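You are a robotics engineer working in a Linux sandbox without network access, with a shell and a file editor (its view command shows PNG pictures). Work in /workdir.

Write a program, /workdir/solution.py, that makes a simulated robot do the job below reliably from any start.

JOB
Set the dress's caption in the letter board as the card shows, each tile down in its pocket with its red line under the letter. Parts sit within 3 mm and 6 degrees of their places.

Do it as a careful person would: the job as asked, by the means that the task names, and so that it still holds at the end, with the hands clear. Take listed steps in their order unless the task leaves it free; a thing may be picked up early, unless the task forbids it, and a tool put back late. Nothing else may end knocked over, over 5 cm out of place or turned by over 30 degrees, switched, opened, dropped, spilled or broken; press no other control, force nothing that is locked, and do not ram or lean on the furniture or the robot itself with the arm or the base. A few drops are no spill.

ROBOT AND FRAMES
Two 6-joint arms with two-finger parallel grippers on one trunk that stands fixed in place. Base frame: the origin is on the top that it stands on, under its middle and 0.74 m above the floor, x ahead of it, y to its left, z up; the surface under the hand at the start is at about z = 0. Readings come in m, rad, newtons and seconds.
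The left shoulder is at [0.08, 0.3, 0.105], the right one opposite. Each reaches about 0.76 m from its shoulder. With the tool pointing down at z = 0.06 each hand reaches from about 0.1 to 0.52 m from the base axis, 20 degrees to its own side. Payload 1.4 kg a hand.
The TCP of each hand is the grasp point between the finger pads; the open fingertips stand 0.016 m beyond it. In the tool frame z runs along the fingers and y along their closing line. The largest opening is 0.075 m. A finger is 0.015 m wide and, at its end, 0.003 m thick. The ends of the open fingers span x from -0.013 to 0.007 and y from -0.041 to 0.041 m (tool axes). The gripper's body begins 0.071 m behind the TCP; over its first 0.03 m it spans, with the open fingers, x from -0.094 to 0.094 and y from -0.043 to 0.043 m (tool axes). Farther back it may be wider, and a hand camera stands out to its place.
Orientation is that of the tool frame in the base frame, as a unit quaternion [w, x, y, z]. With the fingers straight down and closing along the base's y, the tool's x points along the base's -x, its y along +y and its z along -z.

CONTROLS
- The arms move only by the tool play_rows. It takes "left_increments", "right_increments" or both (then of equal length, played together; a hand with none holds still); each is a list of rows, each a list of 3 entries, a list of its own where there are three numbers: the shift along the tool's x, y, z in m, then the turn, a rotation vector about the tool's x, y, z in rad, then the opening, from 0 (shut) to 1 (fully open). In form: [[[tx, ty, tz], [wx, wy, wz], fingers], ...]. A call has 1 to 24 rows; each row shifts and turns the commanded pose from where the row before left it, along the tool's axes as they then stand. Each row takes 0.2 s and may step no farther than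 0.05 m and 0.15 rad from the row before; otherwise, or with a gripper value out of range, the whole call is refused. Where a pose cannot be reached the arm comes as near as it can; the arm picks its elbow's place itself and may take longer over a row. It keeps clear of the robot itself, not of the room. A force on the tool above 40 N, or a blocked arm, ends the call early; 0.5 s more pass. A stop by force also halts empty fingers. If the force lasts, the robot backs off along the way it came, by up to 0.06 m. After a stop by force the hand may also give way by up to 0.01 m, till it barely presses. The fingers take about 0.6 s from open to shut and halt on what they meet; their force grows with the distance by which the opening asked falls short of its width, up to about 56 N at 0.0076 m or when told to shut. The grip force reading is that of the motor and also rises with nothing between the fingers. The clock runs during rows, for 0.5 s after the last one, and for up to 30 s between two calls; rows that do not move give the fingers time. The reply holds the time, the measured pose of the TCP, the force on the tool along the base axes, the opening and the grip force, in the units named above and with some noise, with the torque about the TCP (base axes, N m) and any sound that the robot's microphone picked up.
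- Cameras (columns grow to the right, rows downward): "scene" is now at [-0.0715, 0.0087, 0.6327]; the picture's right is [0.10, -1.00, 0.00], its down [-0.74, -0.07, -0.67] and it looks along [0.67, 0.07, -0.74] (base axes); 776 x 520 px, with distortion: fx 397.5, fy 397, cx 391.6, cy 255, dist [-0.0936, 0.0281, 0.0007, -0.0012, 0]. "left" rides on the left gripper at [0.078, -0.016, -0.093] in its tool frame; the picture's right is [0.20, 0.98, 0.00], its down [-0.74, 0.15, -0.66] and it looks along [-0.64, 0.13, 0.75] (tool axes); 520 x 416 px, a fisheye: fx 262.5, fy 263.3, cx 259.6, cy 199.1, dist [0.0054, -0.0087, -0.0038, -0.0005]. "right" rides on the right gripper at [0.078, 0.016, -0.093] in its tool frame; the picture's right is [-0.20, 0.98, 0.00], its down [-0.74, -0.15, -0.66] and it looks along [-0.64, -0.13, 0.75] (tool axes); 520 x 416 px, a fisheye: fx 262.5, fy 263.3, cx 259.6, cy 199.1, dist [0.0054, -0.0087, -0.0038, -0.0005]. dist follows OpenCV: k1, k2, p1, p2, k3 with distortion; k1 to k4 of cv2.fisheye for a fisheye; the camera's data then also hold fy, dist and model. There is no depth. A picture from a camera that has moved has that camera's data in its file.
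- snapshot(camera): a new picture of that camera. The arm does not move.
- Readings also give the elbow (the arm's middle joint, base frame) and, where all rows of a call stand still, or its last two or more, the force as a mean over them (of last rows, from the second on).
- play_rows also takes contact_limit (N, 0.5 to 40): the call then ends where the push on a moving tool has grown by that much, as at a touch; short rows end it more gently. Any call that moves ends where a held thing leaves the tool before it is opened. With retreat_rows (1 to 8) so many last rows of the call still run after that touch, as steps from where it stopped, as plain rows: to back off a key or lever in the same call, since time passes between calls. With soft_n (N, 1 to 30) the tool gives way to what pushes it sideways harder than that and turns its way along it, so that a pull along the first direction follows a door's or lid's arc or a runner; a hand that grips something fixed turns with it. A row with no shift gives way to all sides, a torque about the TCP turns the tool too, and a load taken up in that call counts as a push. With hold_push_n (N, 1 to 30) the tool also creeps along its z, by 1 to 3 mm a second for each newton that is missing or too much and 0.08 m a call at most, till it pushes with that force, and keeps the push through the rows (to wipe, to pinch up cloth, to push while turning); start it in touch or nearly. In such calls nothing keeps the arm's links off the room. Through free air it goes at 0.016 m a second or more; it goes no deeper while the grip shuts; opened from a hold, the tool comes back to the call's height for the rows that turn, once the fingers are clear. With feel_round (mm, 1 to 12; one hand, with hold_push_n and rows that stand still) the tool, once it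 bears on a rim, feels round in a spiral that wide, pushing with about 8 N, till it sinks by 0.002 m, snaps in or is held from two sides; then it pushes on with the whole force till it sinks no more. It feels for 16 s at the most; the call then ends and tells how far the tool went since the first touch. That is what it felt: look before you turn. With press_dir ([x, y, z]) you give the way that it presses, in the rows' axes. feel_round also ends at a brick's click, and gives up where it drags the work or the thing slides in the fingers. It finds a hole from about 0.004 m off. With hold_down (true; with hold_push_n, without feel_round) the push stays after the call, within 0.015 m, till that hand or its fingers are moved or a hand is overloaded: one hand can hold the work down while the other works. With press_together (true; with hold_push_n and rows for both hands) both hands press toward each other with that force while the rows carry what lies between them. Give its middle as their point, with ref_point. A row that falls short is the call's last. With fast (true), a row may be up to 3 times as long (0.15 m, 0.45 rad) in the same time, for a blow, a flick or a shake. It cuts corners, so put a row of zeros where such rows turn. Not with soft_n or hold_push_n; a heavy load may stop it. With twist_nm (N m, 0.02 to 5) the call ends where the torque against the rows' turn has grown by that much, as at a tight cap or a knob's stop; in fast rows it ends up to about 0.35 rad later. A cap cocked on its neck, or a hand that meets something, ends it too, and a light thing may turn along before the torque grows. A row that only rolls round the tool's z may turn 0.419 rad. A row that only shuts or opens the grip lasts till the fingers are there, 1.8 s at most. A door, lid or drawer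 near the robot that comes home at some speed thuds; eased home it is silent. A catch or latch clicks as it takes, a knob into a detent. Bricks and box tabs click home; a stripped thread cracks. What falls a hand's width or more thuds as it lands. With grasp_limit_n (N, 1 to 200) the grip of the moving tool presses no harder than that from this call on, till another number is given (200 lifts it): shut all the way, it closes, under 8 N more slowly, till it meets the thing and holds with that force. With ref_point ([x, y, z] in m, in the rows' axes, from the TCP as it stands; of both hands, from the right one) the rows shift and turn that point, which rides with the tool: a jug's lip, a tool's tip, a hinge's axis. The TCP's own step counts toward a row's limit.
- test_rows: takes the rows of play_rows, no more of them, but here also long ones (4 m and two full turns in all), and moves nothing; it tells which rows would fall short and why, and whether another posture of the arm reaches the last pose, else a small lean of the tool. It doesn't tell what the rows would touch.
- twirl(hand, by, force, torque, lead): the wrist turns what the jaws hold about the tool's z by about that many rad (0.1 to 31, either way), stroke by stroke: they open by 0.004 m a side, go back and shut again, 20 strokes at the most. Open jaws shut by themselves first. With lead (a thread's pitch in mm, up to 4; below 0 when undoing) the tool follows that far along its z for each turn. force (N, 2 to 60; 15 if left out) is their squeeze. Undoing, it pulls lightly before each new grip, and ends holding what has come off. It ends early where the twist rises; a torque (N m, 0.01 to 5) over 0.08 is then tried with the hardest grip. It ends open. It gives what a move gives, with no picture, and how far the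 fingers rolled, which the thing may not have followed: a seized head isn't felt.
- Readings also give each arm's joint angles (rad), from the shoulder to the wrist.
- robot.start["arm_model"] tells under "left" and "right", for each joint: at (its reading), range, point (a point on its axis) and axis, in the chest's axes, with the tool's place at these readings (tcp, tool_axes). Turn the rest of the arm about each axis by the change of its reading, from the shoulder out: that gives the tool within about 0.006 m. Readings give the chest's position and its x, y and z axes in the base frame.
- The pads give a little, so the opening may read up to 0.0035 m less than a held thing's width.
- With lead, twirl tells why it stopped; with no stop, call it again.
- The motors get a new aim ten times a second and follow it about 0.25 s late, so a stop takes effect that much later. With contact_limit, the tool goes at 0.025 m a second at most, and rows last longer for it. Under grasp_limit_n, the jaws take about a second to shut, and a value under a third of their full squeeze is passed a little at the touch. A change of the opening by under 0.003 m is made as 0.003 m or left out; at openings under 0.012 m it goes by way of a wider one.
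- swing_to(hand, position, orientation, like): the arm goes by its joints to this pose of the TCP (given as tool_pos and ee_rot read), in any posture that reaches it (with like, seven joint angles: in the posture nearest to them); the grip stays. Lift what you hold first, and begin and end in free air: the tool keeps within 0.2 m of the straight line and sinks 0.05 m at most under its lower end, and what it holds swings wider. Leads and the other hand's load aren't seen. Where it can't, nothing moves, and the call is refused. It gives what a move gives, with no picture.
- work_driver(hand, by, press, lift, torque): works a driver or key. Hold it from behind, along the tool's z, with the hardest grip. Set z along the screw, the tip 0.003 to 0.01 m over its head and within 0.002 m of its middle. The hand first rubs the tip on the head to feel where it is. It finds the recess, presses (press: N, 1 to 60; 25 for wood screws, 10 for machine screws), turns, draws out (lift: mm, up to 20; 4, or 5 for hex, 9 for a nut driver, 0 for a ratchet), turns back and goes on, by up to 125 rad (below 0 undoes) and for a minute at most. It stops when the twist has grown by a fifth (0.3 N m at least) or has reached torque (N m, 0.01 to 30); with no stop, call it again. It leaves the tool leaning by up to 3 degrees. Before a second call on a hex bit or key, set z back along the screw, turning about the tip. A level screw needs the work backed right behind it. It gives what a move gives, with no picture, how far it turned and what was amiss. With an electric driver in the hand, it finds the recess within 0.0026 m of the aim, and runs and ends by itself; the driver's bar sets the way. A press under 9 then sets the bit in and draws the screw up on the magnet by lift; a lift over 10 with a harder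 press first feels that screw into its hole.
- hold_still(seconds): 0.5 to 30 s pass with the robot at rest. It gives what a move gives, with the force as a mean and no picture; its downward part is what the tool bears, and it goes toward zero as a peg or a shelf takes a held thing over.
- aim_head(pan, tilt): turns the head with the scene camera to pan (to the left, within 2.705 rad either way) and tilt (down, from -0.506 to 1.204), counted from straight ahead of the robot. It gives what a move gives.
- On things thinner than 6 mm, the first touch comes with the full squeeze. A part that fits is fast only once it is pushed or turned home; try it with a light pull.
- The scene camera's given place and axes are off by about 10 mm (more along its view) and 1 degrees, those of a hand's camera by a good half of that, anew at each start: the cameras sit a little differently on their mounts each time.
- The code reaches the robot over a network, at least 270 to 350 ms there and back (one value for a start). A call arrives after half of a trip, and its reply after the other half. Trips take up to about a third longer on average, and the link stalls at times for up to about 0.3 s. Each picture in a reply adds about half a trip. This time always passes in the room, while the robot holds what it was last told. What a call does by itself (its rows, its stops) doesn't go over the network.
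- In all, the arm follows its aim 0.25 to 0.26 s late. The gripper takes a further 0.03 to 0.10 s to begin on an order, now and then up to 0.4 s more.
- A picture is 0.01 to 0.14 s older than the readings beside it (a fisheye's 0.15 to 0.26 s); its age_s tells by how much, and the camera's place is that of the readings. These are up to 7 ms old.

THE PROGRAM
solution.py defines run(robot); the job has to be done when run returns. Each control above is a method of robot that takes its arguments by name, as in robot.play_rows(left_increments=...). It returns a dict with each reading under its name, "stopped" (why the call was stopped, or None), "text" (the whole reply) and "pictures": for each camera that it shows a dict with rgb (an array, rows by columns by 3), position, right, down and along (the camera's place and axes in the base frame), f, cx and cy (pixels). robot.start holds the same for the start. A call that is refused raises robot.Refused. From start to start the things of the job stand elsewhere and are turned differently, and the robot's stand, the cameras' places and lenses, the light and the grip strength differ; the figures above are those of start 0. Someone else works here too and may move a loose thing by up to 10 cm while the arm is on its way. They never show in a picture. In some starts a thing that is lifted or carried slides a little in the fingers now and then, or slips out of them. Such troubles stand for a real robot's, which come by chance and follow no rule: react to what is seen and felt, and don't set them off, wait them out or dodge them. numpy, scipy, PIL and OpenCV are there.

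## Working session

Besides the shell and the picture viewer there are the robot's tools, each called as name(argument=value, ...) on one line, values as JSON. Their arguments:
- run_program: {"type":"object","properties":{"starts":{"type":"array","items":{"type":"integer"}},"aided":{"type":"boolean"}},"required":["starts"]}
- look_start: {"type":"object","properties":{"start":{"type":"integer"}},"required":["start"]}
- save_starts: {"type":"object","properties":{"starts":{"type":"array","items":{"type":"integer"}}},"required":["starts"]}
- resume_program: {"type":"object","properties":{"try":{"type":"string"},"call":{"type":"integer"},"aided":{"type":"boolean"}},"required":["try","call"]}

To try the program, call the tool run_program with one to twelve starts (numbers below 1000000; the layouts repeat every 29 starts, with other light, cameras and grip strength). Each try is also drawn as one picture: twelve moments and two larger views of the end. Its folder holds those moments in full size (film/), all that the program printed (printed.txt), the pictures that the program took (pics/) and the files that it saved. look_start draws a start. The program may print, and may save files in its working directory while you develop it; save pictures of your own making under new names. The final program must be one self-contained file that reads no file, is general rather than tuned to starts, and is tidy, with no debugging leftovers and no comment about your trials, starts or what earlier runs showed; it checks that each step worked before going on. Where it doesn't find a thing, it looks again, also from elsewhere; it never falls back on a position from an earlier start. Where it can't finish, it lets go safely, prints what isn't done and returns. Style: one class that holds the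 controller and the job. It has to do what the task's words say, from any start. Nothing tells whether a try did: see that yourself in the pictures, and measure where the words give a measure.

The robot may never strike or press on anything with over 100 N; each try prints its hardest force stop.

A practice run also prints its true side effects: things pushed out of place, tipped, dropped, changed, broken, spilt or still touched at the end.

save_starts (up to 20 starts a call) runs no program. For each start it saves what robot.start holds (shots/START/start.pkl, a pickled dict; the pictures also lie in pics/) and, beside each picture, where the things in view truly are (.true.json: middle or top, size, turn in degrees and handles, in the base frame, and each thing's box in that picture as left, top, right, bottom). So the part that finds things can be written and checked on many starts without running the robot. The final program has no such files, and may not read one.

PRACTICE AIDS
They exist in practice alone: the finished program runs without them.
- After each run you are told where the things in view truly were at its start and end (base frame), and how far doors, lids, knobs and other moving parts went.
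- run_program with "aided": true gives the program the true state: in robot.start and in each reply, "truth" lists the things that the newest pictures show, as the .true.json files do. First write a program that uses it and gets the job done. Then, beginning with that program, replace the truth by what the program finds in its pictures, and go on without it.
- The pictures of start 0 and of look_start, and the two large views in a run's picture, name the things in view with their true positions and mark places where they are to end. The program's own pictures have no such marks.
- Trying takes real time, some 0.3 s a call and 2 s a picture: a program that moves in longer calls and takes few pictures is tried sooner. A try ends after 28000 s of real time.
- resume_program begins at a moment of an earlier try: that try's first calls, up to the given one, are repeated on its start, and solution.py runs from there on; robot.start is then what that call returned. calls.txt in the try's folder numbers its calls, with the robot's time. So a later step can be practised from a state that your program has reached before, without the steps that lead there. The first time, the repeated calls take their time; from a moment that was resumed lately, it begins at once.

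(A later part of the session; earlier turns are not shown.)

View /workdir/dev/out/a.png

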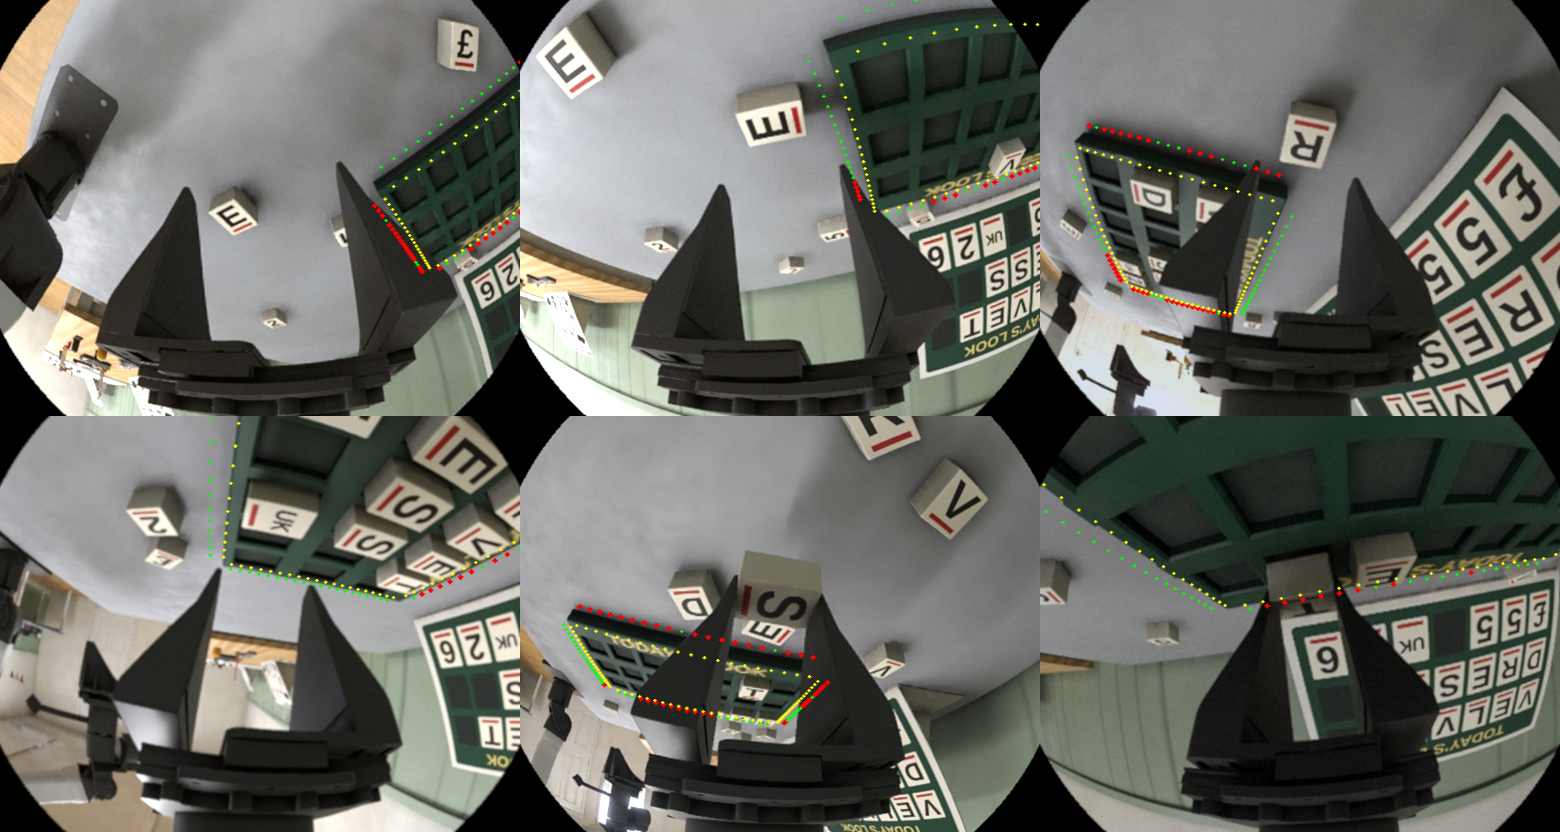

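```bash
cd /workdir/dev; wc -l src/*.py; cat build.sh; cat src/a_head.py
```

```text
   65 src/a_head.py
  176 src/b_geom.py
  275 src/c_cam.py
  202 src/d_find.py
  231 src/e_class.py
  160 src/f_move.py
  244 src/g_see.py
  344 src/h_job.py
 1697 total
#!/bin/bash
cd /workdir/dev
if [ "$1" = final ]; then cat src/[a-y]_*.py > ../solution.py; else cat src/[a-y]_*.py tail.py $1 > ../solution.py; fi
python -m py_compile ../solution.py && wc -l ../solution.py
"""Set the caption that the card shows in the letter board, tile by tile.

The head camera finds the board and reads the card.  The hand cameras find and read the tiles,
calibrate the arms against the board, and guide every grasp and every insertion.
"""
from contextlib import suppress
from itertools import combinations, product
from types import SimpleNamespace as Record

import cv2
import numpy as np
from scipy import ndimage
from scipy.optimize import linear_sum_assignment
from scipy.spatial.transform import Rotation

# The things, in metres.  Their frames lie in the middle of the underside, with x along the
# writing and y toward its top.
TILE, ROUNDING = np.array([0.030, 0.038, 0.020]), 0.0008
BAR_Y, BAR_HALF = -0.0134, np.array([0.0110, 0.0016])
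BOARD_HALF, BOARD_TOP = np.array([0.151, 0.0999]), 0.018
POCKET_HALF, POCKET_FLOOR, CHAMFER = np.array([0.0155, 0.0194]), 0.012, 0.001
POCKETS = np.array([[0.042 * (column - 3), 0.0497 - 0.060 * row]
                    for row in range(3) for column in range(7)])

# The card.  Its frame lies in the middle of its green panel, where the board is drawn enlarged.
PANEL_HALF, CARD_BORDER, CARD_STAND = np.array([0.199, 0.1385]), 0.014, 0.12
CELLS = np.array([[0.0542 * (column - 3), 0.0572 - 0.0755 * row] for row in range(3) for column in range(7)])
CELL_SCALE = np.array([1.58, 1.66])

# The arms.
SIDES = {"left": 1, "right": -1}
UPPER_ARM, FOREARM, WRIST, HAND = 0.264, (0.245, 0.060), 0.074, (0.1663, 0.0, -0.044)
JOINT_RANGE = np.array([[-2.58, 2.58], [-1.536, 2.059], [0.46, 3.054],
                        [-1.536, 1.536], [-1.536, 1.536], [-2.059, 2.059]])
ELBOW_GIVE = np.array([0, 0, 0.1, 0, 0, 0])  # the elbow can truly be this much straighter than it may read
JOINT_STEP = np.array([0.09, 0.018, 0.04, 0.09, 0.09, 0.09])  # per row; a quicker shoulder lets the hand dip
FULL_OPENING = 0.075
FINGER_OUTLINE = np.array([[0.0139, 0.0155, -0.0486], [0.0098, 0.0057, -0.0142], [0.0071, 0.0026, 0.016],
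                           [0.0071, 0.0, 0.016], [-0.0062, 0.0, 0.016], [-0.0429, 0.0, -0.0376]])

GRIP_FORCE = 25
TIP_HEIGHT = 0.0095  # of the fingertips over the underside of a held tile
CARRY_HEIGHT = 0.046  # of a carried tile over the table
BOARD_PULL = 0.05  # how far the fingertips go to pull the board nearer, which moves it a centimetre less
EDGE_ON = 0.65  # tilt of a hand from which its camera hardly sees the face of a held tile
AWKWARD, REMOTE = 2.2, 3.2  # costs from which it pays to bring a tile, or a pocket, nearer first
CRAMPED = 0.16  # distance from an arm's foot within which its hand may be barred

# Spread of the errors that are calibrated.  For an arm: the joints' offsets, their play, the place
# of its foot, and the pose of its tool.  Then the pose of the head's camera, and that of the board.
OFFSETS, PLAY, FOOT, TOOL = slice(0, 6), slice(6, 12), slice(12, 15), slice(15, 21)
HEAD, BOARD = slice(42, 48), slice(48, 51)
ARM_SPREAD = np.append([0.012, 0.01, 0.016, 0.05, 0.025, 0.045], np.repeat([0.0025, 0.004, 0.0025, 0.0007, 0.007], 3))
SPREAD = np.concatenate([ARM_SPREAD, ARM_SPREAD, [0.007, 0.007, 0.02] + [0.012] * 3, [0.1, 0.1, 0.5]])

# How far a tile may be from a first guess, in shift and turn: on the table, on something else, in a pocket.
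LYING = np.array([0.004, 0.004, 0.002, 0.005, 0.005, 0.06])
PERCHED = np.array([0.004, 0.004, 0.004, 0.1, 0.1, 0.1])
SEATED = np.array([0.001, 0.001, 0.0015, 0.03, 0.03, 0.02])

LEGIBLE = 0.9  # likeness to a glyph of the card from which a tile counts as read
SAME_LETTER = 0.955  # likeness from which two glyphs of the card count as one

# What an edge of a model looks like, going inward.
GREENER, DARKER, CREAMIER, DIFFERENT = range(4)
```

```bash
cd /workdir/dev; cat src/e_class.py
```

```text
# ---------------------------------------------------------------- the controller and the job

class Typesetter:
    """Drives both arms and sets the caption."""

    def __init__(self, robot):
        self.robot = robot
        self.arms = [Record(name=name, side=side, number=k, foot=shift(0.06, 0.3 * side, 0),
                            errors=slice(21 * k, 21 * k + 21), opening=FULL_OPENING, lead=np.zeros(3),
                            mount=None, gains=None, view=None, tile=None, grip=None, parked=False)
                     for k, (name, side) in enumerate(SIDES.items())]
        self.state, self.covariance = np.zeros(len(SPREAD)), np.diag(SPREAD ** 2)
        self.grasps = grasp_table()
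        self.hand, self.parting = hand_points()
        self.card, self.glyphs = None, {}
        self.tiles, self.filled = [], {}
        self.failed = np.zeros((len(POCKETS), 2, len(self.grasps.pose)))
        self.board_lost, self.board_vouched, self.pulled = True, False, 0.0
        self.order, self.hauls, self.mishaps = None, [], 0
        self.spots = face_grid([0.36, 0.56], 0.03, TILE[2]).reshape(-1, 3) + [0.46, 0, 0]
        self.unseen = np.ones(len(self.spots), bool)
        self.take_readings(robot.start)
        for arm in self.arms:
            arm.command, arm.home = arm.read, backward(arm.side, arm.read)
            arm.told_mount = inverse(arm.read) @ make_view(robot.start["pictures"][arm.name]).told

    # ------------------------------------------------------------ where things truly are

    def take_readings(self, reply):
        for arm in self.arms:
            arm.read = shift(*reply[arm.name + "_tool_pos"])
            arm.read[:3, :3] = Rotation.from_quat(np.roll(reply[arm.name + "_ee_rot"], -1)).as_matrix()
            arm.width = reply[arm.name + "_gripper_width"]

    @staticmethod
    def displacement(arm, errors):
        """Shift of a whole arm; the readings of its hand's place are nearly true in the posture at the start."""
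        read, true = forward(arm.side, [arm.home, arm.home + errors[OFFSETS]])[:, :3, 3]
        return shift(*errors[FOOT] + read - true)

    def tool(self, arm, joints=None, state=None):
        """True pose of a hand's TCP, now or where its joints read as given."""
        errors = (self.state if state is None else state)[arm.errors]
        joints = backward(arm.side, arm.read) if joints is None else joints
        joints = joints + errors[OFFSETS] + errors[PLAY]
        return self.displacement(arm, errors) @ forward(arm.side, joints) @ twist(errors[TOOL])

    def joints(self, arm, poses):
        """What the joints read at true poses of the TCP, and how far they and their readings stay within range."""
        errors = self.state[arm.errors]
        read = backward(arm.side, inverse(self.displacement(arm, errors)) @ poses @ inverse(twist(errors[TOOL])))
        read = read - errors[OFFSETS] - errors[PLAY]
        return read, np.minimum(room_in_range(read), room_in_range(backward(arm.side, poses) + ELBOW_GIVE))

    def board(self, state=None):
        return flat(*(self.state if state is None else state)[BOARD])

    def card_pose(self):
        return self.card.told @ twist(self.state[HEAD]) @ self.card.relative

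    def seat(self, pocket):
        """Pose of a tile that is down in a pocket."""
        return self.board() @ shift(*POCKETS[pocket], POCKET_FLOOR)

    def boxes(self, without=None, filled=None):
        """What a hand has to keep off."""
        boxes = [(arm.foot, size) for arm in self.arms for size in ([0.085, 0.085, 0.16], [0.1, 0.24, 0.025])]
        if self.card:
            boxes += [(self.card_pose() @ shift(0, 0, -CARD_STAND), [*2 * (PANEL_HALF + CARD_BORDER), CARD_STAND + 0.005]),
                      (self.board(), [*2 * BOARD_HALF, BOARD_TOP])]
        boxes += [(self.seat(pocket), TILE) for pocket in (self.filled if filled is None else filled)]
        return boxes + [(tile.pose, TILE) for tile in self.tiles if tile is not without]

    def body(self, arm, opening):
        """Points on a hand and its camera, for one opening or for several."""
        hand = self.hand + np.multiply.outer(opening, self.parting)
        camera = camera_points(arm.side)
        return np.concatenate([hand, np.broadcast_to(camera, hand.shape[:-2] + camera.shape)], -2)

    # ------------------------------------------------------------ planning

    def reach_cost(self, arm, poses):
        """Cost of the postures for poses of the tool and for lifting from them."""
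        joints, room = self.joints(arm, poses)
        room = np.minimum(room, self.joints(arm, shift(0, 0, 0.018) @ poses)[1])
        inside = (room > 0.04) & (poses[..., 1, 3] * arm.side > -np.minimum(0.5 * poses[..., 0, 3] + 0.03, 0.22))
        cramped = np.maximum(CRAMPED - apart(poses @ shift(0, 0, -0.1), arm.foot), 0)
        stretched = np.maximum(0.8 - joints[..., 2], 0)
        return np.where(inside, 3 * np.maximum(0.2 - room, 0) + 1.5 * stretched + 25 * cramped, np.inf)

    def hold_costs(self, pose, costs, gap, boxes):
        """Cost of each grasp of each arm on a tile at pose; infinite where it does not reach or fit."""
        poses = pose @ self.grasps.pose
        costs = costs + [self.reach_cost(arm, poses) for arm in self.arms]
        for arm, cost in zip(self.arms, costs):
            able = np.flatnonzero(np.isfinite(cost))
            for some in np.array_split(able[np.argsort(cost[able])], len(able) // 250 + 1):
                if len(some) and cost[some[0]] > cost.min() + 1.5:
                    cost[some] = np.inf
                    continue
                room = clearance(poses[some], self.body(arm, self.grasps.width[some] + 2 * gap), boxes)
                cost[some] += np.where(room > 0, 150 * np.maximum(0.003 - room, 0), np.inf)
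        return costs

    def pick_costs(self, tile, filled=None):
        return self.hold_costs(tile.pose, self.grasps.to_pick + tile.failed, 0.004, self.boxes(tile, filled))

    def insert_costs(self, pocket, tile=None, filled=None):
        costs = self.grasps.to_insert + self.failed[pocket]
        return self.hold_costs(self.seat(pocket), costs, 0.002, self.boxes(tile, filled))

    def blame(self, failed, plan, weight=1.0):
        """Make a plan's grasp, and those like it, dearer after it has failed."""
        grasps = self.grasps
        alike = np.linalg.norm(grasps.pose - grasps.pose[plan.grasp], axis=(1, 2)) < 0.15
        failed[plan.arm.number] += weight * (0.5 * alike + 0.5 * (grasps.quarter == grasps.quarter[plan.grasp]))

    def free_places(self, tile):
        """Poses on the table where a tile can be put down to be gripped anew."""
        spots = self.spots[(self.spots[:, 0] < 0.6) & (np.abs(self.spots[:, 1]) < 0.45)]
        for box in self.boxes(tile):
            spots = spots[distance_to(box, spots) > 0.042]
        return flat(spots[:, :1], spots[:, 1:2], np.arange(12) * np.pi / 6).reshape(-1, 4, 4)

    def best_of_each_side(self, costs):
        """For each arm and each side of the tile, the cheapest grasp: arm, grasp and cost."""
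        for number, quarter in product(range(2), range(4)):
            row = np.where(self.grasps.quarter == quarter, costs[number], np.inf)
            if np.isfinite(row.min()):
                yield self.arms[number], row.argmin(), row.min()

    def plan_stopover(self, tile, picks, inserts):
        """The cheapest way to put a tile down where it can be gripped as its pocket needs."""
        places, grasps, boxes = self.free_places(tile), self.grasps, self.boxes(tile)
        firsts, seconds = ([(arm, grasp, cost + self.reach_cost(arm, places @ grasps.pose[grasp]))
                            for arm, grasp, cost in self.best_of_each_side(costs)] for costs in (picks, inserts))
        travel = apart(places, tile.pose) + apart(places, self.board())
        best = Record(cost=np.inf)
        for (arm, grasp, put), (taker, regrasp, take) in product(firsts, seconds):
            costs = put + take + travel + grasps.to_pick[regrasp] + 0.8
            order = np.argsort(costs)[:40]
            order = order[costs[order] < best.cost]
            if len(order):
                for hand, k in ((arm, grasp), (taker, regrasp)):
                    gap = clearance(places[order] @ grasps.pose[k], self.body(hand, grasps.width[k] + 0.016), boxes)
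                    costs[order] += np.where(gap > -0.0005, 100 * np.maximum(0.003 - gap, 0), np.inf)
                choice = order[costs[order].argmin()]
                if costs[choice] < best.cost:
                    best = Record(cost=costs[choice], act=self.move_tile, tile=tile, arm=arm, grasp=grasp,
                                  place=places[choice], pocket=None)
        return best

    def plan_haul(self, point, way, angles, boxes, sunk=0.0):
        """The cheapest way to hook shut fingertips in at a point and draw them along a way."""
        heading, tilt, roll = np.radians(list(product(*angles))).T
        poses = aimed(heading + np.arctan2(-way[1], -way[0]), tilt, roll)
        tips = apply(poses, self.hand[self.hand[:, 2] > 0.015])
        poses = shift(*(point - np.column_stack([tips[..., :2].mean(1), tips[..., 2].min(1)])).T) @ poses
        steps = [shift(*share * way) @ poses for share in np.linspace(0, 1, 4)]
        best, effort = Record(cost=np.inf), 0.5 * tilt ** 2 + np.abs(heading)
        for tried in self.hauls:
            effort += (apart(poses, tried) < 0.025) * (0.4 + (np.linalg.norm(poses - tried, axis=(1, 2)) < 0.3))
        for arm in self.arms:
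            costs = effort + np.max([self.reach_cost(arm, step) for step in steps], 0)
            for step in steps if costs.min() < best.cost else []:
                room = clearance(shift(0, 0, sunk) @ step, self.body(arm, 0), boxes)
                costs += np.where(room > 0, 30 * np.maximum(0.005 - room, 0), np.inf)
            if costs.min() < best.cost:
                best = Record(cost=costs.min(), arm=arm, touch=poses[costs.argmin()], way=way)
        return best

    def plan_rake(self, tile):
        """The cheapest way to rake a tile, by its far edge, to where it is easier to pick up."""
        best, boxes, middle = Record(cost=np.inf), self.boxes(tile), tile.pose[:3, 3] + [0, 0, TILE[2] / 2]
        for length, heading in product((0.03, 0.05, 0.08), np.radians(np.arange(110, 251, 10))):
            along = np.array([np.cos(heading), np.sin(heading), 0])
            room = np.min([distance_to(box, middle + np.outer(np.linspace(0, length, 6), along)) for box in boxes], 0)
            if room[1:].min() < min(room[0], 0.025):
                continue
            square = np.abs(along @ tile.pose[:3, :2])
            behind = middle - along * (0.008 + 1 / (square / (TILE[:2] / 2)).max())
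            plan = self.plan_haul(behind, length * along, [(-15, 0, 15), range(20, 66, 5), (0, -90, 90)], boxes)
            plan.cost += 0.5 + 4 * length + square.min()
            if plan.cost < best.cost:
                plan.cost += self.hold_costs(shift(*plan.way) @ tile.pose, self.grasps.to_pick, 0.004, boxes).min()
                best = min(best, plan, key=lambda plan: plan.cost)
        best.act, best.tile = self.rake_tile, tile
        return best

    def plan_pull(self):
        """The cheapest way to pull the board nearer by one of its empty pockets."""
        plans, way = [], np.array([self.pulled - BOARD_PULL, 0, 0])
        for pocket in set(range(len(POCKETS))) - set(self.filled):
            plan = self.plan_haul(self.seat(pocket)[:3, 3], way, [range(-60, 61, 20), (-12, -6, 0), [0]],
                                  self.boxes(), BOARD_TOP - POCKET_FLOOR + 0.006)
            ahead, aside = (self.board() - self.seat(pocket))[:2, 3]
            plan.cost, plan.act, plan.pocket = plan.cost + 15 * abs(aside) - 3 * ahead, self.pull_board, pocket
            plans.append(plan)
        return min(plans, key=lambda plan: plan.cost)

    def plan_fetch(self, tile):
        """The cheapest way to get a tile from an awkward place to a handy one."""
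        picks = self.pick_costs(tile)
        plan = self.plan_stopover(tile, picks, np.array([self.grasps.to_insert] * 2))
        if picks.min() > AWKWARD and tile.pose[2, 3] < 0.008:
            rake = self.plan_rake(tile)
            return rake if rake.cost < picks.min() else plan
        return plan

    def plan_tile(self, tile, pocket):
        """The cheapest next move that brings a tile toward a pocket."""
        picks, inserts = self.pick_costs(tile), self.insert_costs(pocket, tile)
        costs = picks + inserts
        number, grasp = np.unravel_index(costs.argmin(), costs.shape)
        direct = Record(cost=costs.min(), act=self.move_tile, tile=tile, arm=self.arms[number], grasp=grasp,
                        place=levelled(tile.pose), pocket=pocket)
        if direct.cost <= picks.min() + inserts.min() + 1.0:
            return direct
        return min(direct, self.plan_stopover(tile, picks, inserts), key=lambda plan: plan.cost)

    def pocket_order(self):
        """The open pockets, so that none is walled in by those before it."""
        left, order = set(self.glyphs) - set(self.filled), []
        while left:
            costs = {pocket: self.insert_costs(pocket, filled={*self.filled, *left} - {pocket}).min() for pocket in left}
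            easy = sorted(left, key=lambda pocket: (costs[pocket], self.seat(pocket)[0, 3]))
            easy = [pocket for pocket in easy if pocket == easy[0] or costs[pocket] < costs[easy[0]] + 0.3]
            left, order = left - set(easy), order + easy
        return order[::-1]
```

```bash
cd /workdir/dev; cat src/f_move.py
```

```text
    # ------------------------------------------------------------ moving

    def rest(self):
        self.take_readings(self.robot.hold_still(seconds=0.5))

    def swing(self, arm, joints):
        """Command a hand to where its joints read as given; unlike rows, this leaves no doubt about the command."""
        pan, shoulder, elbow, pitch, yaw, roll = joints = kept_in_range(joints)
        pose, side = forward(arm.side, joints), arm.side
        with suppress(self.robot.Refused):
            self.take_readings(self.robot.swing_to(
                hand=arm.name, position=pose[:3, 3].tolist(),
                orientation=np.roll(Rotation.from_matrix(pose[:3, :3]).as_quat(), 1).tolist(),
                like=np.array([-side * pan, shoulder, 0, elbow, pitch, np.pi / 2 + side * yaw, -side * roll]).tolist()))
            arm.command, arm.lead = pose, np.zeros(3)

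    def stay(self, arm):
        """Command a hand to where it is, which ends any push; a stretched arm draws back a little."""
        self.swing(arm, self.joints(arm, self.above(arm, self.tool(arm), 0))[0])

    def play(self, arm, way, pace=0.03, lag=0.018, **options):
        """Lead a hand along a way given by the joints' readings; False if it was stopped or held up."""
        rows, before = [], backward(arm.side, arm.read)
        for pose in forward(arm.side, kept_in_range(np.array(way))):
            step = untwist(inverse(arm.command) @ pose)
            count = int(max(np.linalg.norm(step[:3]) / pace, np.linalg.norm(step[3:]) / 0.13)) + 1
            for remaining in range(count, 0, -1):
                step = untwist(inverse(arm.command) @ pose) / remaining
                arm.command = arm.command @ twist(step)
                rows.append(([step[:3].tolist(), step[3:].tolist(), float(arm.opening / FULL_OPENING)], arm.command))
        followed = True
        while rows and followed:
            (increments, commands), rows = zip(*rows[:24]), rows[24:]
            reply = self.robot.play_rows(**{arm.name + "_increments": list(increments)}, **options)
            self.take_readings(reply)
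            followed = not reply["stopped"] and np.linalg.norm((commands[-1] - arm.read)[:3, 3]) < lag
        if not followed:
            self.stay(arm)
            self.note_mishap()
        kept = 0.85 * np.exp(-np.abs(backward(arm.side, arm.read) - before) / 0.2)
        self.forget(np.arange(len(SPREAD))[arm.errors][PLAY], kept)
        return followed

    def note_mishap(self):
        self.mishaps += 1
        if self.mishaps == 25:
            raise RuntimeError("the hands are held up again and again")

    def forget(self, entries, kept):
        """Keep only a part of what is known about some of the calibrated errors."""
        scale = np.ones(len(SPREAD))
        scale[entries] = kept
        self.state *= scale
        self.covariance = self.covariance * np.outer(scale, scale) + np.diag((1 - scale ** 2) * SPREAD ** 2)

    def set_fingers(self, arm, opening):
        arm.opening = min(opening, FULL_OPENING)
        self.play(arm, [backward(arm.side, arm.command)] * (2 if opening else 4), grasp_limit_n=GRIP_FORCE)

    def glide(self, arm, poses, pace=0.01, **options):
        """Move slowly through true poses."""
        return self.play(arm, self.joints(arm, shift(*arm.lead) @ np.array(poses))[0], pace, **options)

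    def nudge(self, arm, goal, tolerance=0.001):
        """Move a short way to a true pose; a fading wobble frees the joints from their friction."""
        beat = np.arange(7)
        wobble = 0.0025 * (1 - beat / 6) * np.array([np.cos(2.4 * beat), np.sin(2.4 * beat), (-1) ** beat])
        for _ in range(2):
            if not self.glide(arm, shift(*wobble) @ goal):
                return False
            miss = (goal - self.tool(arm))[:3, 3]
            if np.abs(miss / [1, 1, 2]).max() < tolerance:
                break
            arm.lead = np.clip(arm.lead + np.clip(0.6 * miss, -0.003, 0.003), -0.007, 0.007)
        return True

    def haul(self, arm, touch, way, depth):
        """Press the fingertips down on something and draw them along a way, leading them on against the friction."""
        shares = np.zeros(1)
        for _ in range(5):
            followed = self.glide(arm, shift(*(np.outer(shares, way) - [0, 0, depth]).T) @ touch, 0.005, lag=0.06)
            missing = 1 - (self.tool(arm) - touch)[:3, 3] @ way / (way @ way)
            if not followed or missing < 0.1:
                break
            shares = np.linspace(shares[-1], min(shares[-1] + missing, 1 + 0.04 / np.linalg.norm(way)), 5)[1:]
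        self.stay(arm)
        self.rise(arm, CARRY_HEIGHT)

    def above(self, arm, pose, height):
        """A pose higher up, drawn toward the arm's foot as far as its reach demands."""
        inward, pulls = (arm.foot - pose)[:2, 3], np.arange(0, 0.08, 0.002)
        options = shift(*np.outer(inward / np.linalg.norm(inward), pulls), height) @ pose
        return options[np.argmax(np.minimum(self.joints(arm, options)[1], 0.04) - pulls)]

    def rise(self, arm, height):
        """Lift a hand out from among the tiles, at first straight up."""
        return self.glide(arm, [self.above(arm, self.tool(arm), lift) for lift in (min(height, 0.018), height)])

    def moving_points(self, arm):
        """Points on a hand and on the tile that it holds."""
        if arm.tile:
            return np.concatenate([self.body(arm, arm.width), apply(arm.grip, box_corners(TILE))])
        return self.body(arm, max(arm.opening, arm.width))

    def route(self, arm, goal):
        """Joint readings along a low way to a true pose that keeps off everything, or None."""
        ends = np.array([backward(arm.side, arm.read), self.joints(arm, goal)[0]])
        share = np.linspace(0, 1, int(np.abs((ends[1] - ends[0]) / JOINT_STEP).max()) + 3)
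        arch = np.sqrt(np.abs(np.sin(np.pi * share)))
        direct = ends[0] + np.outer(share, ends[1] - ends[0])
        poses = self.tool(arm, direct)
        level = np.interp(share, (0, 1), poses[[0, -1], 2, 3]) - poses[:, 2, 3]
        ways = [self.joints(arm, shift(0, 0, level + lift * arch) @ poses) for lift in (0, 0.01, 0.02, 0.04)]
        ways = [joints for joints, room in ways if room[1:].min() > 0]
        ways += [direct - np.outer(arch, [0, back, 0, 0, 0, 0]) for back in (0, 0.05, 0.1, 0.2, 0.35)]
        points, boxes = self.moving_points(arm), self.boxes()
        gaps = [clearance(self.tool(arm, joints), points, boxes) for joints in ways]
        wanted = np.minimum(np.interp(share, (0, 1), gaps[0][[0, -1]]) - 0.002, 0.011)
        spare = [min((gap - wanted).min(), 0) for gap in gaps]
        best = np.argmax(spare)
        return ways[best][1:] if spare[best] > -0.006 and gaps[0][-1] > -0.004 else None

    def travel(self, arm, goal):
        """Take a hand to a true pose through free air; False if it did not get there."""
        if apply(self.tool(arm), self.moving_points(arm))[:, 2].min() < CARRY_HEIGHT - 0.012:
            self.rise(arm, 0.025)
        for via in ([], [shift(0.27, 0.2 * arm.side, 0.11) @ aimed(-0.4 * arm.side, 0.1)]):
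            for pose in via + [goal]:
                way = self.route(arm, pose)
                if way is None:
                    break
                if not self.play(arm, way):
                    return False
            else:
                self.swing(arm, way[-1])
                return True
        self.note_mishap()
        return False

    def is_barred(self, arm, goal):
        """Whether the robot would hold a hand off a true pose, to keep it clear of the arm's foot."""
        if apart(goal, arm.foot) > CRAMPED + 0.04:
            return False
        way = forward(arm.side, np.linspace(backward(arm.side, arm.command), self.joints(arm, goal)[0], 6))
        steps = [untwist(step) for step in inverse(way[:-1]) @ way[1:]]
        rows = [[step[:3].tolist(), step[3:].tolist(), float(arm.opening / FULL_OPENING)] for step in steps]
        return "no clear posture" in self.robot.test_rows(**{arm.name + "_increments": rows})["text"]

    def go(self, arm, goal):
        """Travel with one hand, once the other is out of its way."""
        other = self.arms[1 - arm.number]
        self.park(other)
        arm.parked = False
        return other.parked and self.travel(arm, goal)

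    def park(self, arm):
        """Take a hand out of the way of the other one and of the head's camera."""
        goal = shift(0.22, 0.4 * arm.side, 0.12) @ aimed(0.55 * arm.side, 0)
        arm.parked = arm.parked or self.travel(arm, goal) or self.rise(arm, 0.04) and self.travel(arm, goal)
```

```bash
cd /workdir/dev; cat src/g_see.py
```

```text
    # ------------------------------------------------------------ seeing

    def picture(self, camera):
        return make_view(self.robot.snapshot(camera=camera)["pictures"][camera])

    def steady_picture(self, arm):
        """A picture from a hand's camera, taken once the hand has come to rest."""
        for _ in range(3):
            view = self.picture(arm.name)
            if np.linalg.norm((view.told - arm.read @ arm.told_mount)[:3, 3]) < 0.0025:
                break
            self.rest()
        return view

    def board_model(self, eye):
        return board_edges(eye, [pocket for pocket in range(len(POCKETS)) if pocket not in self.filled])

    def tile_shadows(self, view, poses, grow=3):
        return shadow(view, [apply(inverse(view.pose) @ pose, box_corners(TILE)) for pose in poses], grow)

    def tiles_before(self, view, pose):
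        """Mask of the set tiles that stand between a camera and a tile at pose."""
        seats = map(self.seat, self.filled)
        return self.tile_shadows(view, [seat for seat in seats if apart(seat, view.pose) < apart(pose, view.pose) - 0.025])

    def sight_board(self, view, camera, hidden):
        """Correct the calibration by the board in a picture; camera(state) is where that was taken."""
        board = self.board()
        pivot = (inverse(board) @ view.pose)[:3, 3]
        expected = inverse(view.pose) @ board @ shift(*pivot)
        rate = 1e5 * np.array([untwist(inverse(camera(state) @ expected) @ self.board(state) @ shift(*pivot))
                               for state in self.state + 1e-5 * np.eye(len(SPREAD))]).T
        spread = rate @ self.covariance @ rate.T
        sigma = np.sqrt(np.diag(spread)) + np.repeat([0.001, 0.004], 3)
        fit = search_model(view, board, self.board_model, np.minimum(sigma, 0.05), 30 if sigma.max() > 0.025 else 5,
                           hidden, pivot, 0.75)
        if fit.share < 0.35 or fit.count < 40 or not board_agrees(view, fit.pose, hidden):
            return False
        spread += inverse(fit.information + np.eye(6)) + np.diag(np.repeat([0.0002, 0.001], 3) ** 2)
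        if fit.offset @ np.linalg.solve(spread, fit.offset) > min(150 * fit.share ** 2, 60):
            return False
        gain = self.covariance @ rate.T @ inverse(spread)
        self.state += gain @ fit.offset
        self.covariance -= gain @ spread @ gain.T
        view.pose = camera(self.state)
        return True

    def look_from_head(self):
        """Find the board, and the card if it is yet to be read, with the hands out of the way."""
        for arm in self.arms:
            self.park(arm)
        self.covariance += np.diag((0.1 * SPREAD) ** 2)
        for pan, tilt in [(0, 0.72), (0, 0.9), (0.25, 0.8), (-0.25, 0.8), (0, 0.5)]:
            self.robot.aim_head(pan=pan, tilt=tilt)
            view = self.picture("scene")
            view.pose = view.told @ twist(self.state[HEAD])
            view.image *= white_balance(view)
            hidden = np.zeros(view.image.shape[:2], np.uint8)
            fit = find_board(view, self.board_model, hidden)
            if fit:
                self.forget(BOARD, 0)
                middle = pixels_of(view, fit.pose, np.zeros((1, 3)))
                self.state[BOARD] = *on_plane(view, middle, 0)[0], yaw_of(fit.pose)
                self.board_lost = not self.sight_board(view, lambda state: view.told @ twist(state[HEAD]), hidden)
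                self.board_vouched, self.order = True, None
            pose = None if self.card or self.board_lost else find_card(view)
            if pose is not None:
                self.card = Record(told=view.told, relative=inverse(view.pose) @ pose)
                self.glyphs = read_card(view, pose)
            if self.glyphs and not self.board_lost:
                return
        raise RuntimeError("the board or the card is not to be found")

    def find_fingers(self, arm):
        """Measure where a hand's camera sits by where it shows the fingers."""
        self.set_fingers(arm, FULL_OPENING)
        edges = finger_edges(arm.width)
        for heading in (0, -0.5, 0.5, -1):
            if heading:
                self.go(arm, shift(0.3, 0.35 * arm.side, 0.12) @ aimed(heading * arm.side, 0))
            view = self.picture(arm.name)
            arm.gains = white_balance(view)
            view.image *= arm.gains
            view.pose = arm.told_mount
            sigma = [0.005] * 3 + [0.008] * 3
            fit = search_model(view, np.eye(4), lambda eye: edges, sigma, 25, None, view.pose[:3, 3], 0.9)
            if fit.share > 0.65:
                arm.mount = inverse(fit.pose) @ view.pose
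                return
        raise RuntimeError(f"the {arm.name} camera does not show its fingers")

    def look(self, arm):
        """A picture from a hand's camera; where it shows the board, that corrects the calibration."""
        def camera(state):
            return self.tool(arm, joints, state) @ arm.mount

        view = arm.view = self.steady_picture(arm)
        joints = backward(arm.side, arm.read)
        view.pose = camera(self.state)
        view.image *= arm.gains
        view.hand = shadow(view, [apply(inverse(arm.mount), shape) for shape in hand_shapes(arm.width)], 3)
        card = box_corners([*2 * (PANEL_HALF + CARD_BORDER), 0])
        view.hidden = view.hand | shadow(view, [apply(inverse(view.pose) @ self.card_pose(), card)], 2)
        if arm.tile:
            view.hidden |= self.tile_shadows(view, [self.tool(arm) @ arm.grip], 5)
        tiles = [self.seat(pocket) for pocket in self.filled] + [tile.pose for tile in self.tiles]
        hidden = view.hidden | self.tile_shadows(view, tiles)
        edges = apply(self.board(), self.board_model((inverse(self.board()) @ view.pose)[:3, 3])[:, :3])
        some, plain = (self.shows(view, view.pose, edges, hidden, 0.4, steepness).sum() for steepness in (0.15, 0.3))
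        self.covariance[BOARD, BOARD] += np.diag([0.0002, 0.0002, 0.001]) ** 2
        view.board = some >= 45 and self.sight_board(view, camera, hidden)
        self.board_vouched &= not view.board
        self.board_lost = not view.board and (self.board_lost or plain >= 100 and not self.board_vouched)
        return view

    @staticmethod
    def shows(view, cameras, points, hidden, distance=0.33, steepness=0.42, border=15):
        """Which points a camera at some poses shows well."""
        way = cameras[..., None, :3, 3] - points
        length = np.linalg.norm(way, axis=-1)
        pixels = project(view, apply(inverse(cameras), points))
        return ((length < distance) & (way[..., 2] > steepness * length) & in_picture(view, pixels, border)
                & (sample(hidden, pixels) == 0))

    def shows_tile(self, view, pose, distance, steepness, border=15):
        face = apply(pose, face_grid(TILE[:2] / 2, 0.005, TILE[2]).reshape(-1, 3))
        return self.shows(view, view.pose, face, view.hidden, distance, steepness, border).all()

    def read_tile(self, view, pose):
        """How like a tile's glyph is to that of each pocket."""
        glyph = read_glyph(view, pose)
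        return {pocket: likeness(glyph, model) for pocket, model in self.glyphs.items()}

    def tiles_in(self, view):
        """Poses and readings of the loose tiles that a picture shows face up."""
        seated = self.tile_shadows(view, [self.seat(pocket) for pocket in self.filled], 1)
        for pixels in red_lines(view, view.hidden | seated):
            found = []
            for height in (0, BOARD_TOP - 0.002, POCKET_FLOOR + TILE[2]):
                foot = np.append(on_plane(view, pixels.mean(0), height + TILE[2])[0], 0)
                on_board = distance_to((self.board(), [*2 * BOARD_HALF, 0]), foot[None])[0] < 1e-6
                if np.linalg.norm(foot - view.pose[:3, 3]) > (0.33 if height else 0.43) or on_board and not height:
                    continue
                fit = tile_at_line(view, pixels, height, view.hidden)
                if fit and fit.share > 0.6 and fit.count > 25:
                    scores = self.read_tile(view, fit.pose)
                    if max(scores.values()) > (LEGIBLE if height else 0.6):
                        found.append((fit.count * (1 if height else 1.2), fit.pose, scores))
                    if fit.clear and found:
                        break
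            if found:
                yield max(found, key=lambda sighting: sighting[0])[1:]

    def note_tiles(self, view):
        """Bring the list of loose tiles up to date with a picture."""
        seen = []
        for pose, scores in self.tiles_in(view):
            near = sorted((tile for tile in self.tiles if np.linalg.norm((tile.pose - pose)[:3, 3]) < 0.026),
                          key=lambda tile: apart(tile.pose, pose))
            tile = near[0] if near else Record(quality=-np.inf, failed=np.zeros(self.failed.shape[1:]))
            self.tiles = [other for other in self.tiles if not any(other is old for old in near)] + [tile]
            seen.append(tile)
            way = view.pose[:3, 3] - apply(pose, np.array([[0, 0, TILE[2]]]))[0]
            legible = max(scores.values()) > LEGIBLE and self.shows_tile(view, pose, 1, 0, 3)
            quality = way[2] / (way @ way) * (1 if legible else 0.01)
            if quality > tile.quality or legible and np.linalg.norm(way) < 0.22:
                tile.pose = pose
            if quality > tile.quality:
                tile.scores, tile.quality = scores, quality
                tile.printed = learn_print(view, pose) if legible else None
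        for tile in list(self.tiles):
            if not any(tile is other for other in seen) and self.shows_tile(view, tile.pose, 0.26, 0.35):
                fit = fit_tile(view, tile.pose, view.hidden, LYING, tile.printed)
                if fit.clear:
                    tile.pose = fit.pose
                else:
                    self.lose(tile)
        self.unseen &= ~self.shows(view, view.pose, self.spots, cv2.dilate(view.hidden, np.ones((41, 41))), border=35)

    def lose(self, tile):
        """Strike a tile off the list, and mark its surroundings to be searched."""
        self.tiles = [other for other in self.tiles if other is not tile]
        self.unseen |= np.linalg.norm(self.spots[:, :2] - tile.pose[:2, 3], axis=1) < 0.14

    def outlooks(self, arm):
        """Poses, well above everything, from which a hand can look about."""
        pan, reach, z, heading, tilt = np.array(list(product(
            np.arange(-1.5, 0.7, 0.3) * arm.side, np.arange(0.14, 0.6, 0.07), (0.1, 0.15),
            np.arange(-1.5, 1.6, 0.5), (-0.35, 0, 0.35, 0.7)))).T
        poses = shift(0.06 + reach * np.cos(pan), 0.3 * arm.side + reach * np.sin(pan), z) @ aimed(pan + heading, tilt)
        across = poses[:, 1, 3] * arm.side
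        poses = poses[(self.joints(arm, poses)[1] > 0.15) & (across > -0.05) & (across < 0.45) & (poses[:, 0, 3] > 0.17)]
        return poses[clearance(poses, self.body(arm, FULL_OPENING), self.boxes()) > 0.035]

    def calibrate(self, arm):
        """Look at the board in several postures, to learn how far the arm is from its readings."""
        self.find_fingers(arm)
        view = self.look(arm)
        visited, sightings = [], 0
        while sightings < 5:
            if len(visited) > 14:
                raise RuntimeError(f"the {arm.name} camera does not show the board")
            if self.board_lost:
                self.look_from_head()
            poses = self.outlooks(arm)
            pockets = apply(self.board(), np.column_stack([POCKETS, np.full(len(POCKETS), BOARD_TOP)]))
            shown = self.shows(view, poses @ arm.mount, pockets, view.hand).mean(1)
            joints = self.joints(arm, poses)[0]
            novelty = np.min([np.linalg.norm(joints - old, axis=1) for old in visited], 0) if visited else 1
            best = np.argmax(shown ** 2 * novelty)
            visited.append(joints[best])
            if self.go(arm, poses[best]):
                view = self.look(arm)
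                sightings += view.board
                if view.board:
                    self.note_tiles(view)

    def tour(self, points, pending, distance=0.33):
        """Pictures from the hands that between them show the pending points, which they strike off."""
        for arm in sorted(self.arms, key=lambda arm: arm.parked):
            poses = self.outlooks(arm)
            hand = cv2.dilate(arm.view.hand, np.ones((41, 41)))
            shown = self.shows(arm.view, poses @ arm.mount, points, hand, distance, border=45)
            for _ in range(20):
                turns = np.abs(self.joints(arm, poses)[0] - backward(arm.side, arm.read)).max(1)
                gains = (shown & pending & (points[:, 1] * arm.side > -0.04)).sum(1)
                best = np.argmax(gains / (1 + 0.3 * turns))
                if gains[best] <= 0.002 * len(points):
                    break
                if self.go(arm, poses[best]):
                    pending &= ~shown[best]
                    yield self.look(arm)
                    if self.board_lost:
                        self.look_from_head()
                shown[best] = False

    def survey(self, until):
        """Look over the unseen parts of the table till a condition holds."""
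        if not until():
            for view in self.tour(self.spots, self.unseen):
                self.note_tiles(view)
                if until():
                    break
```

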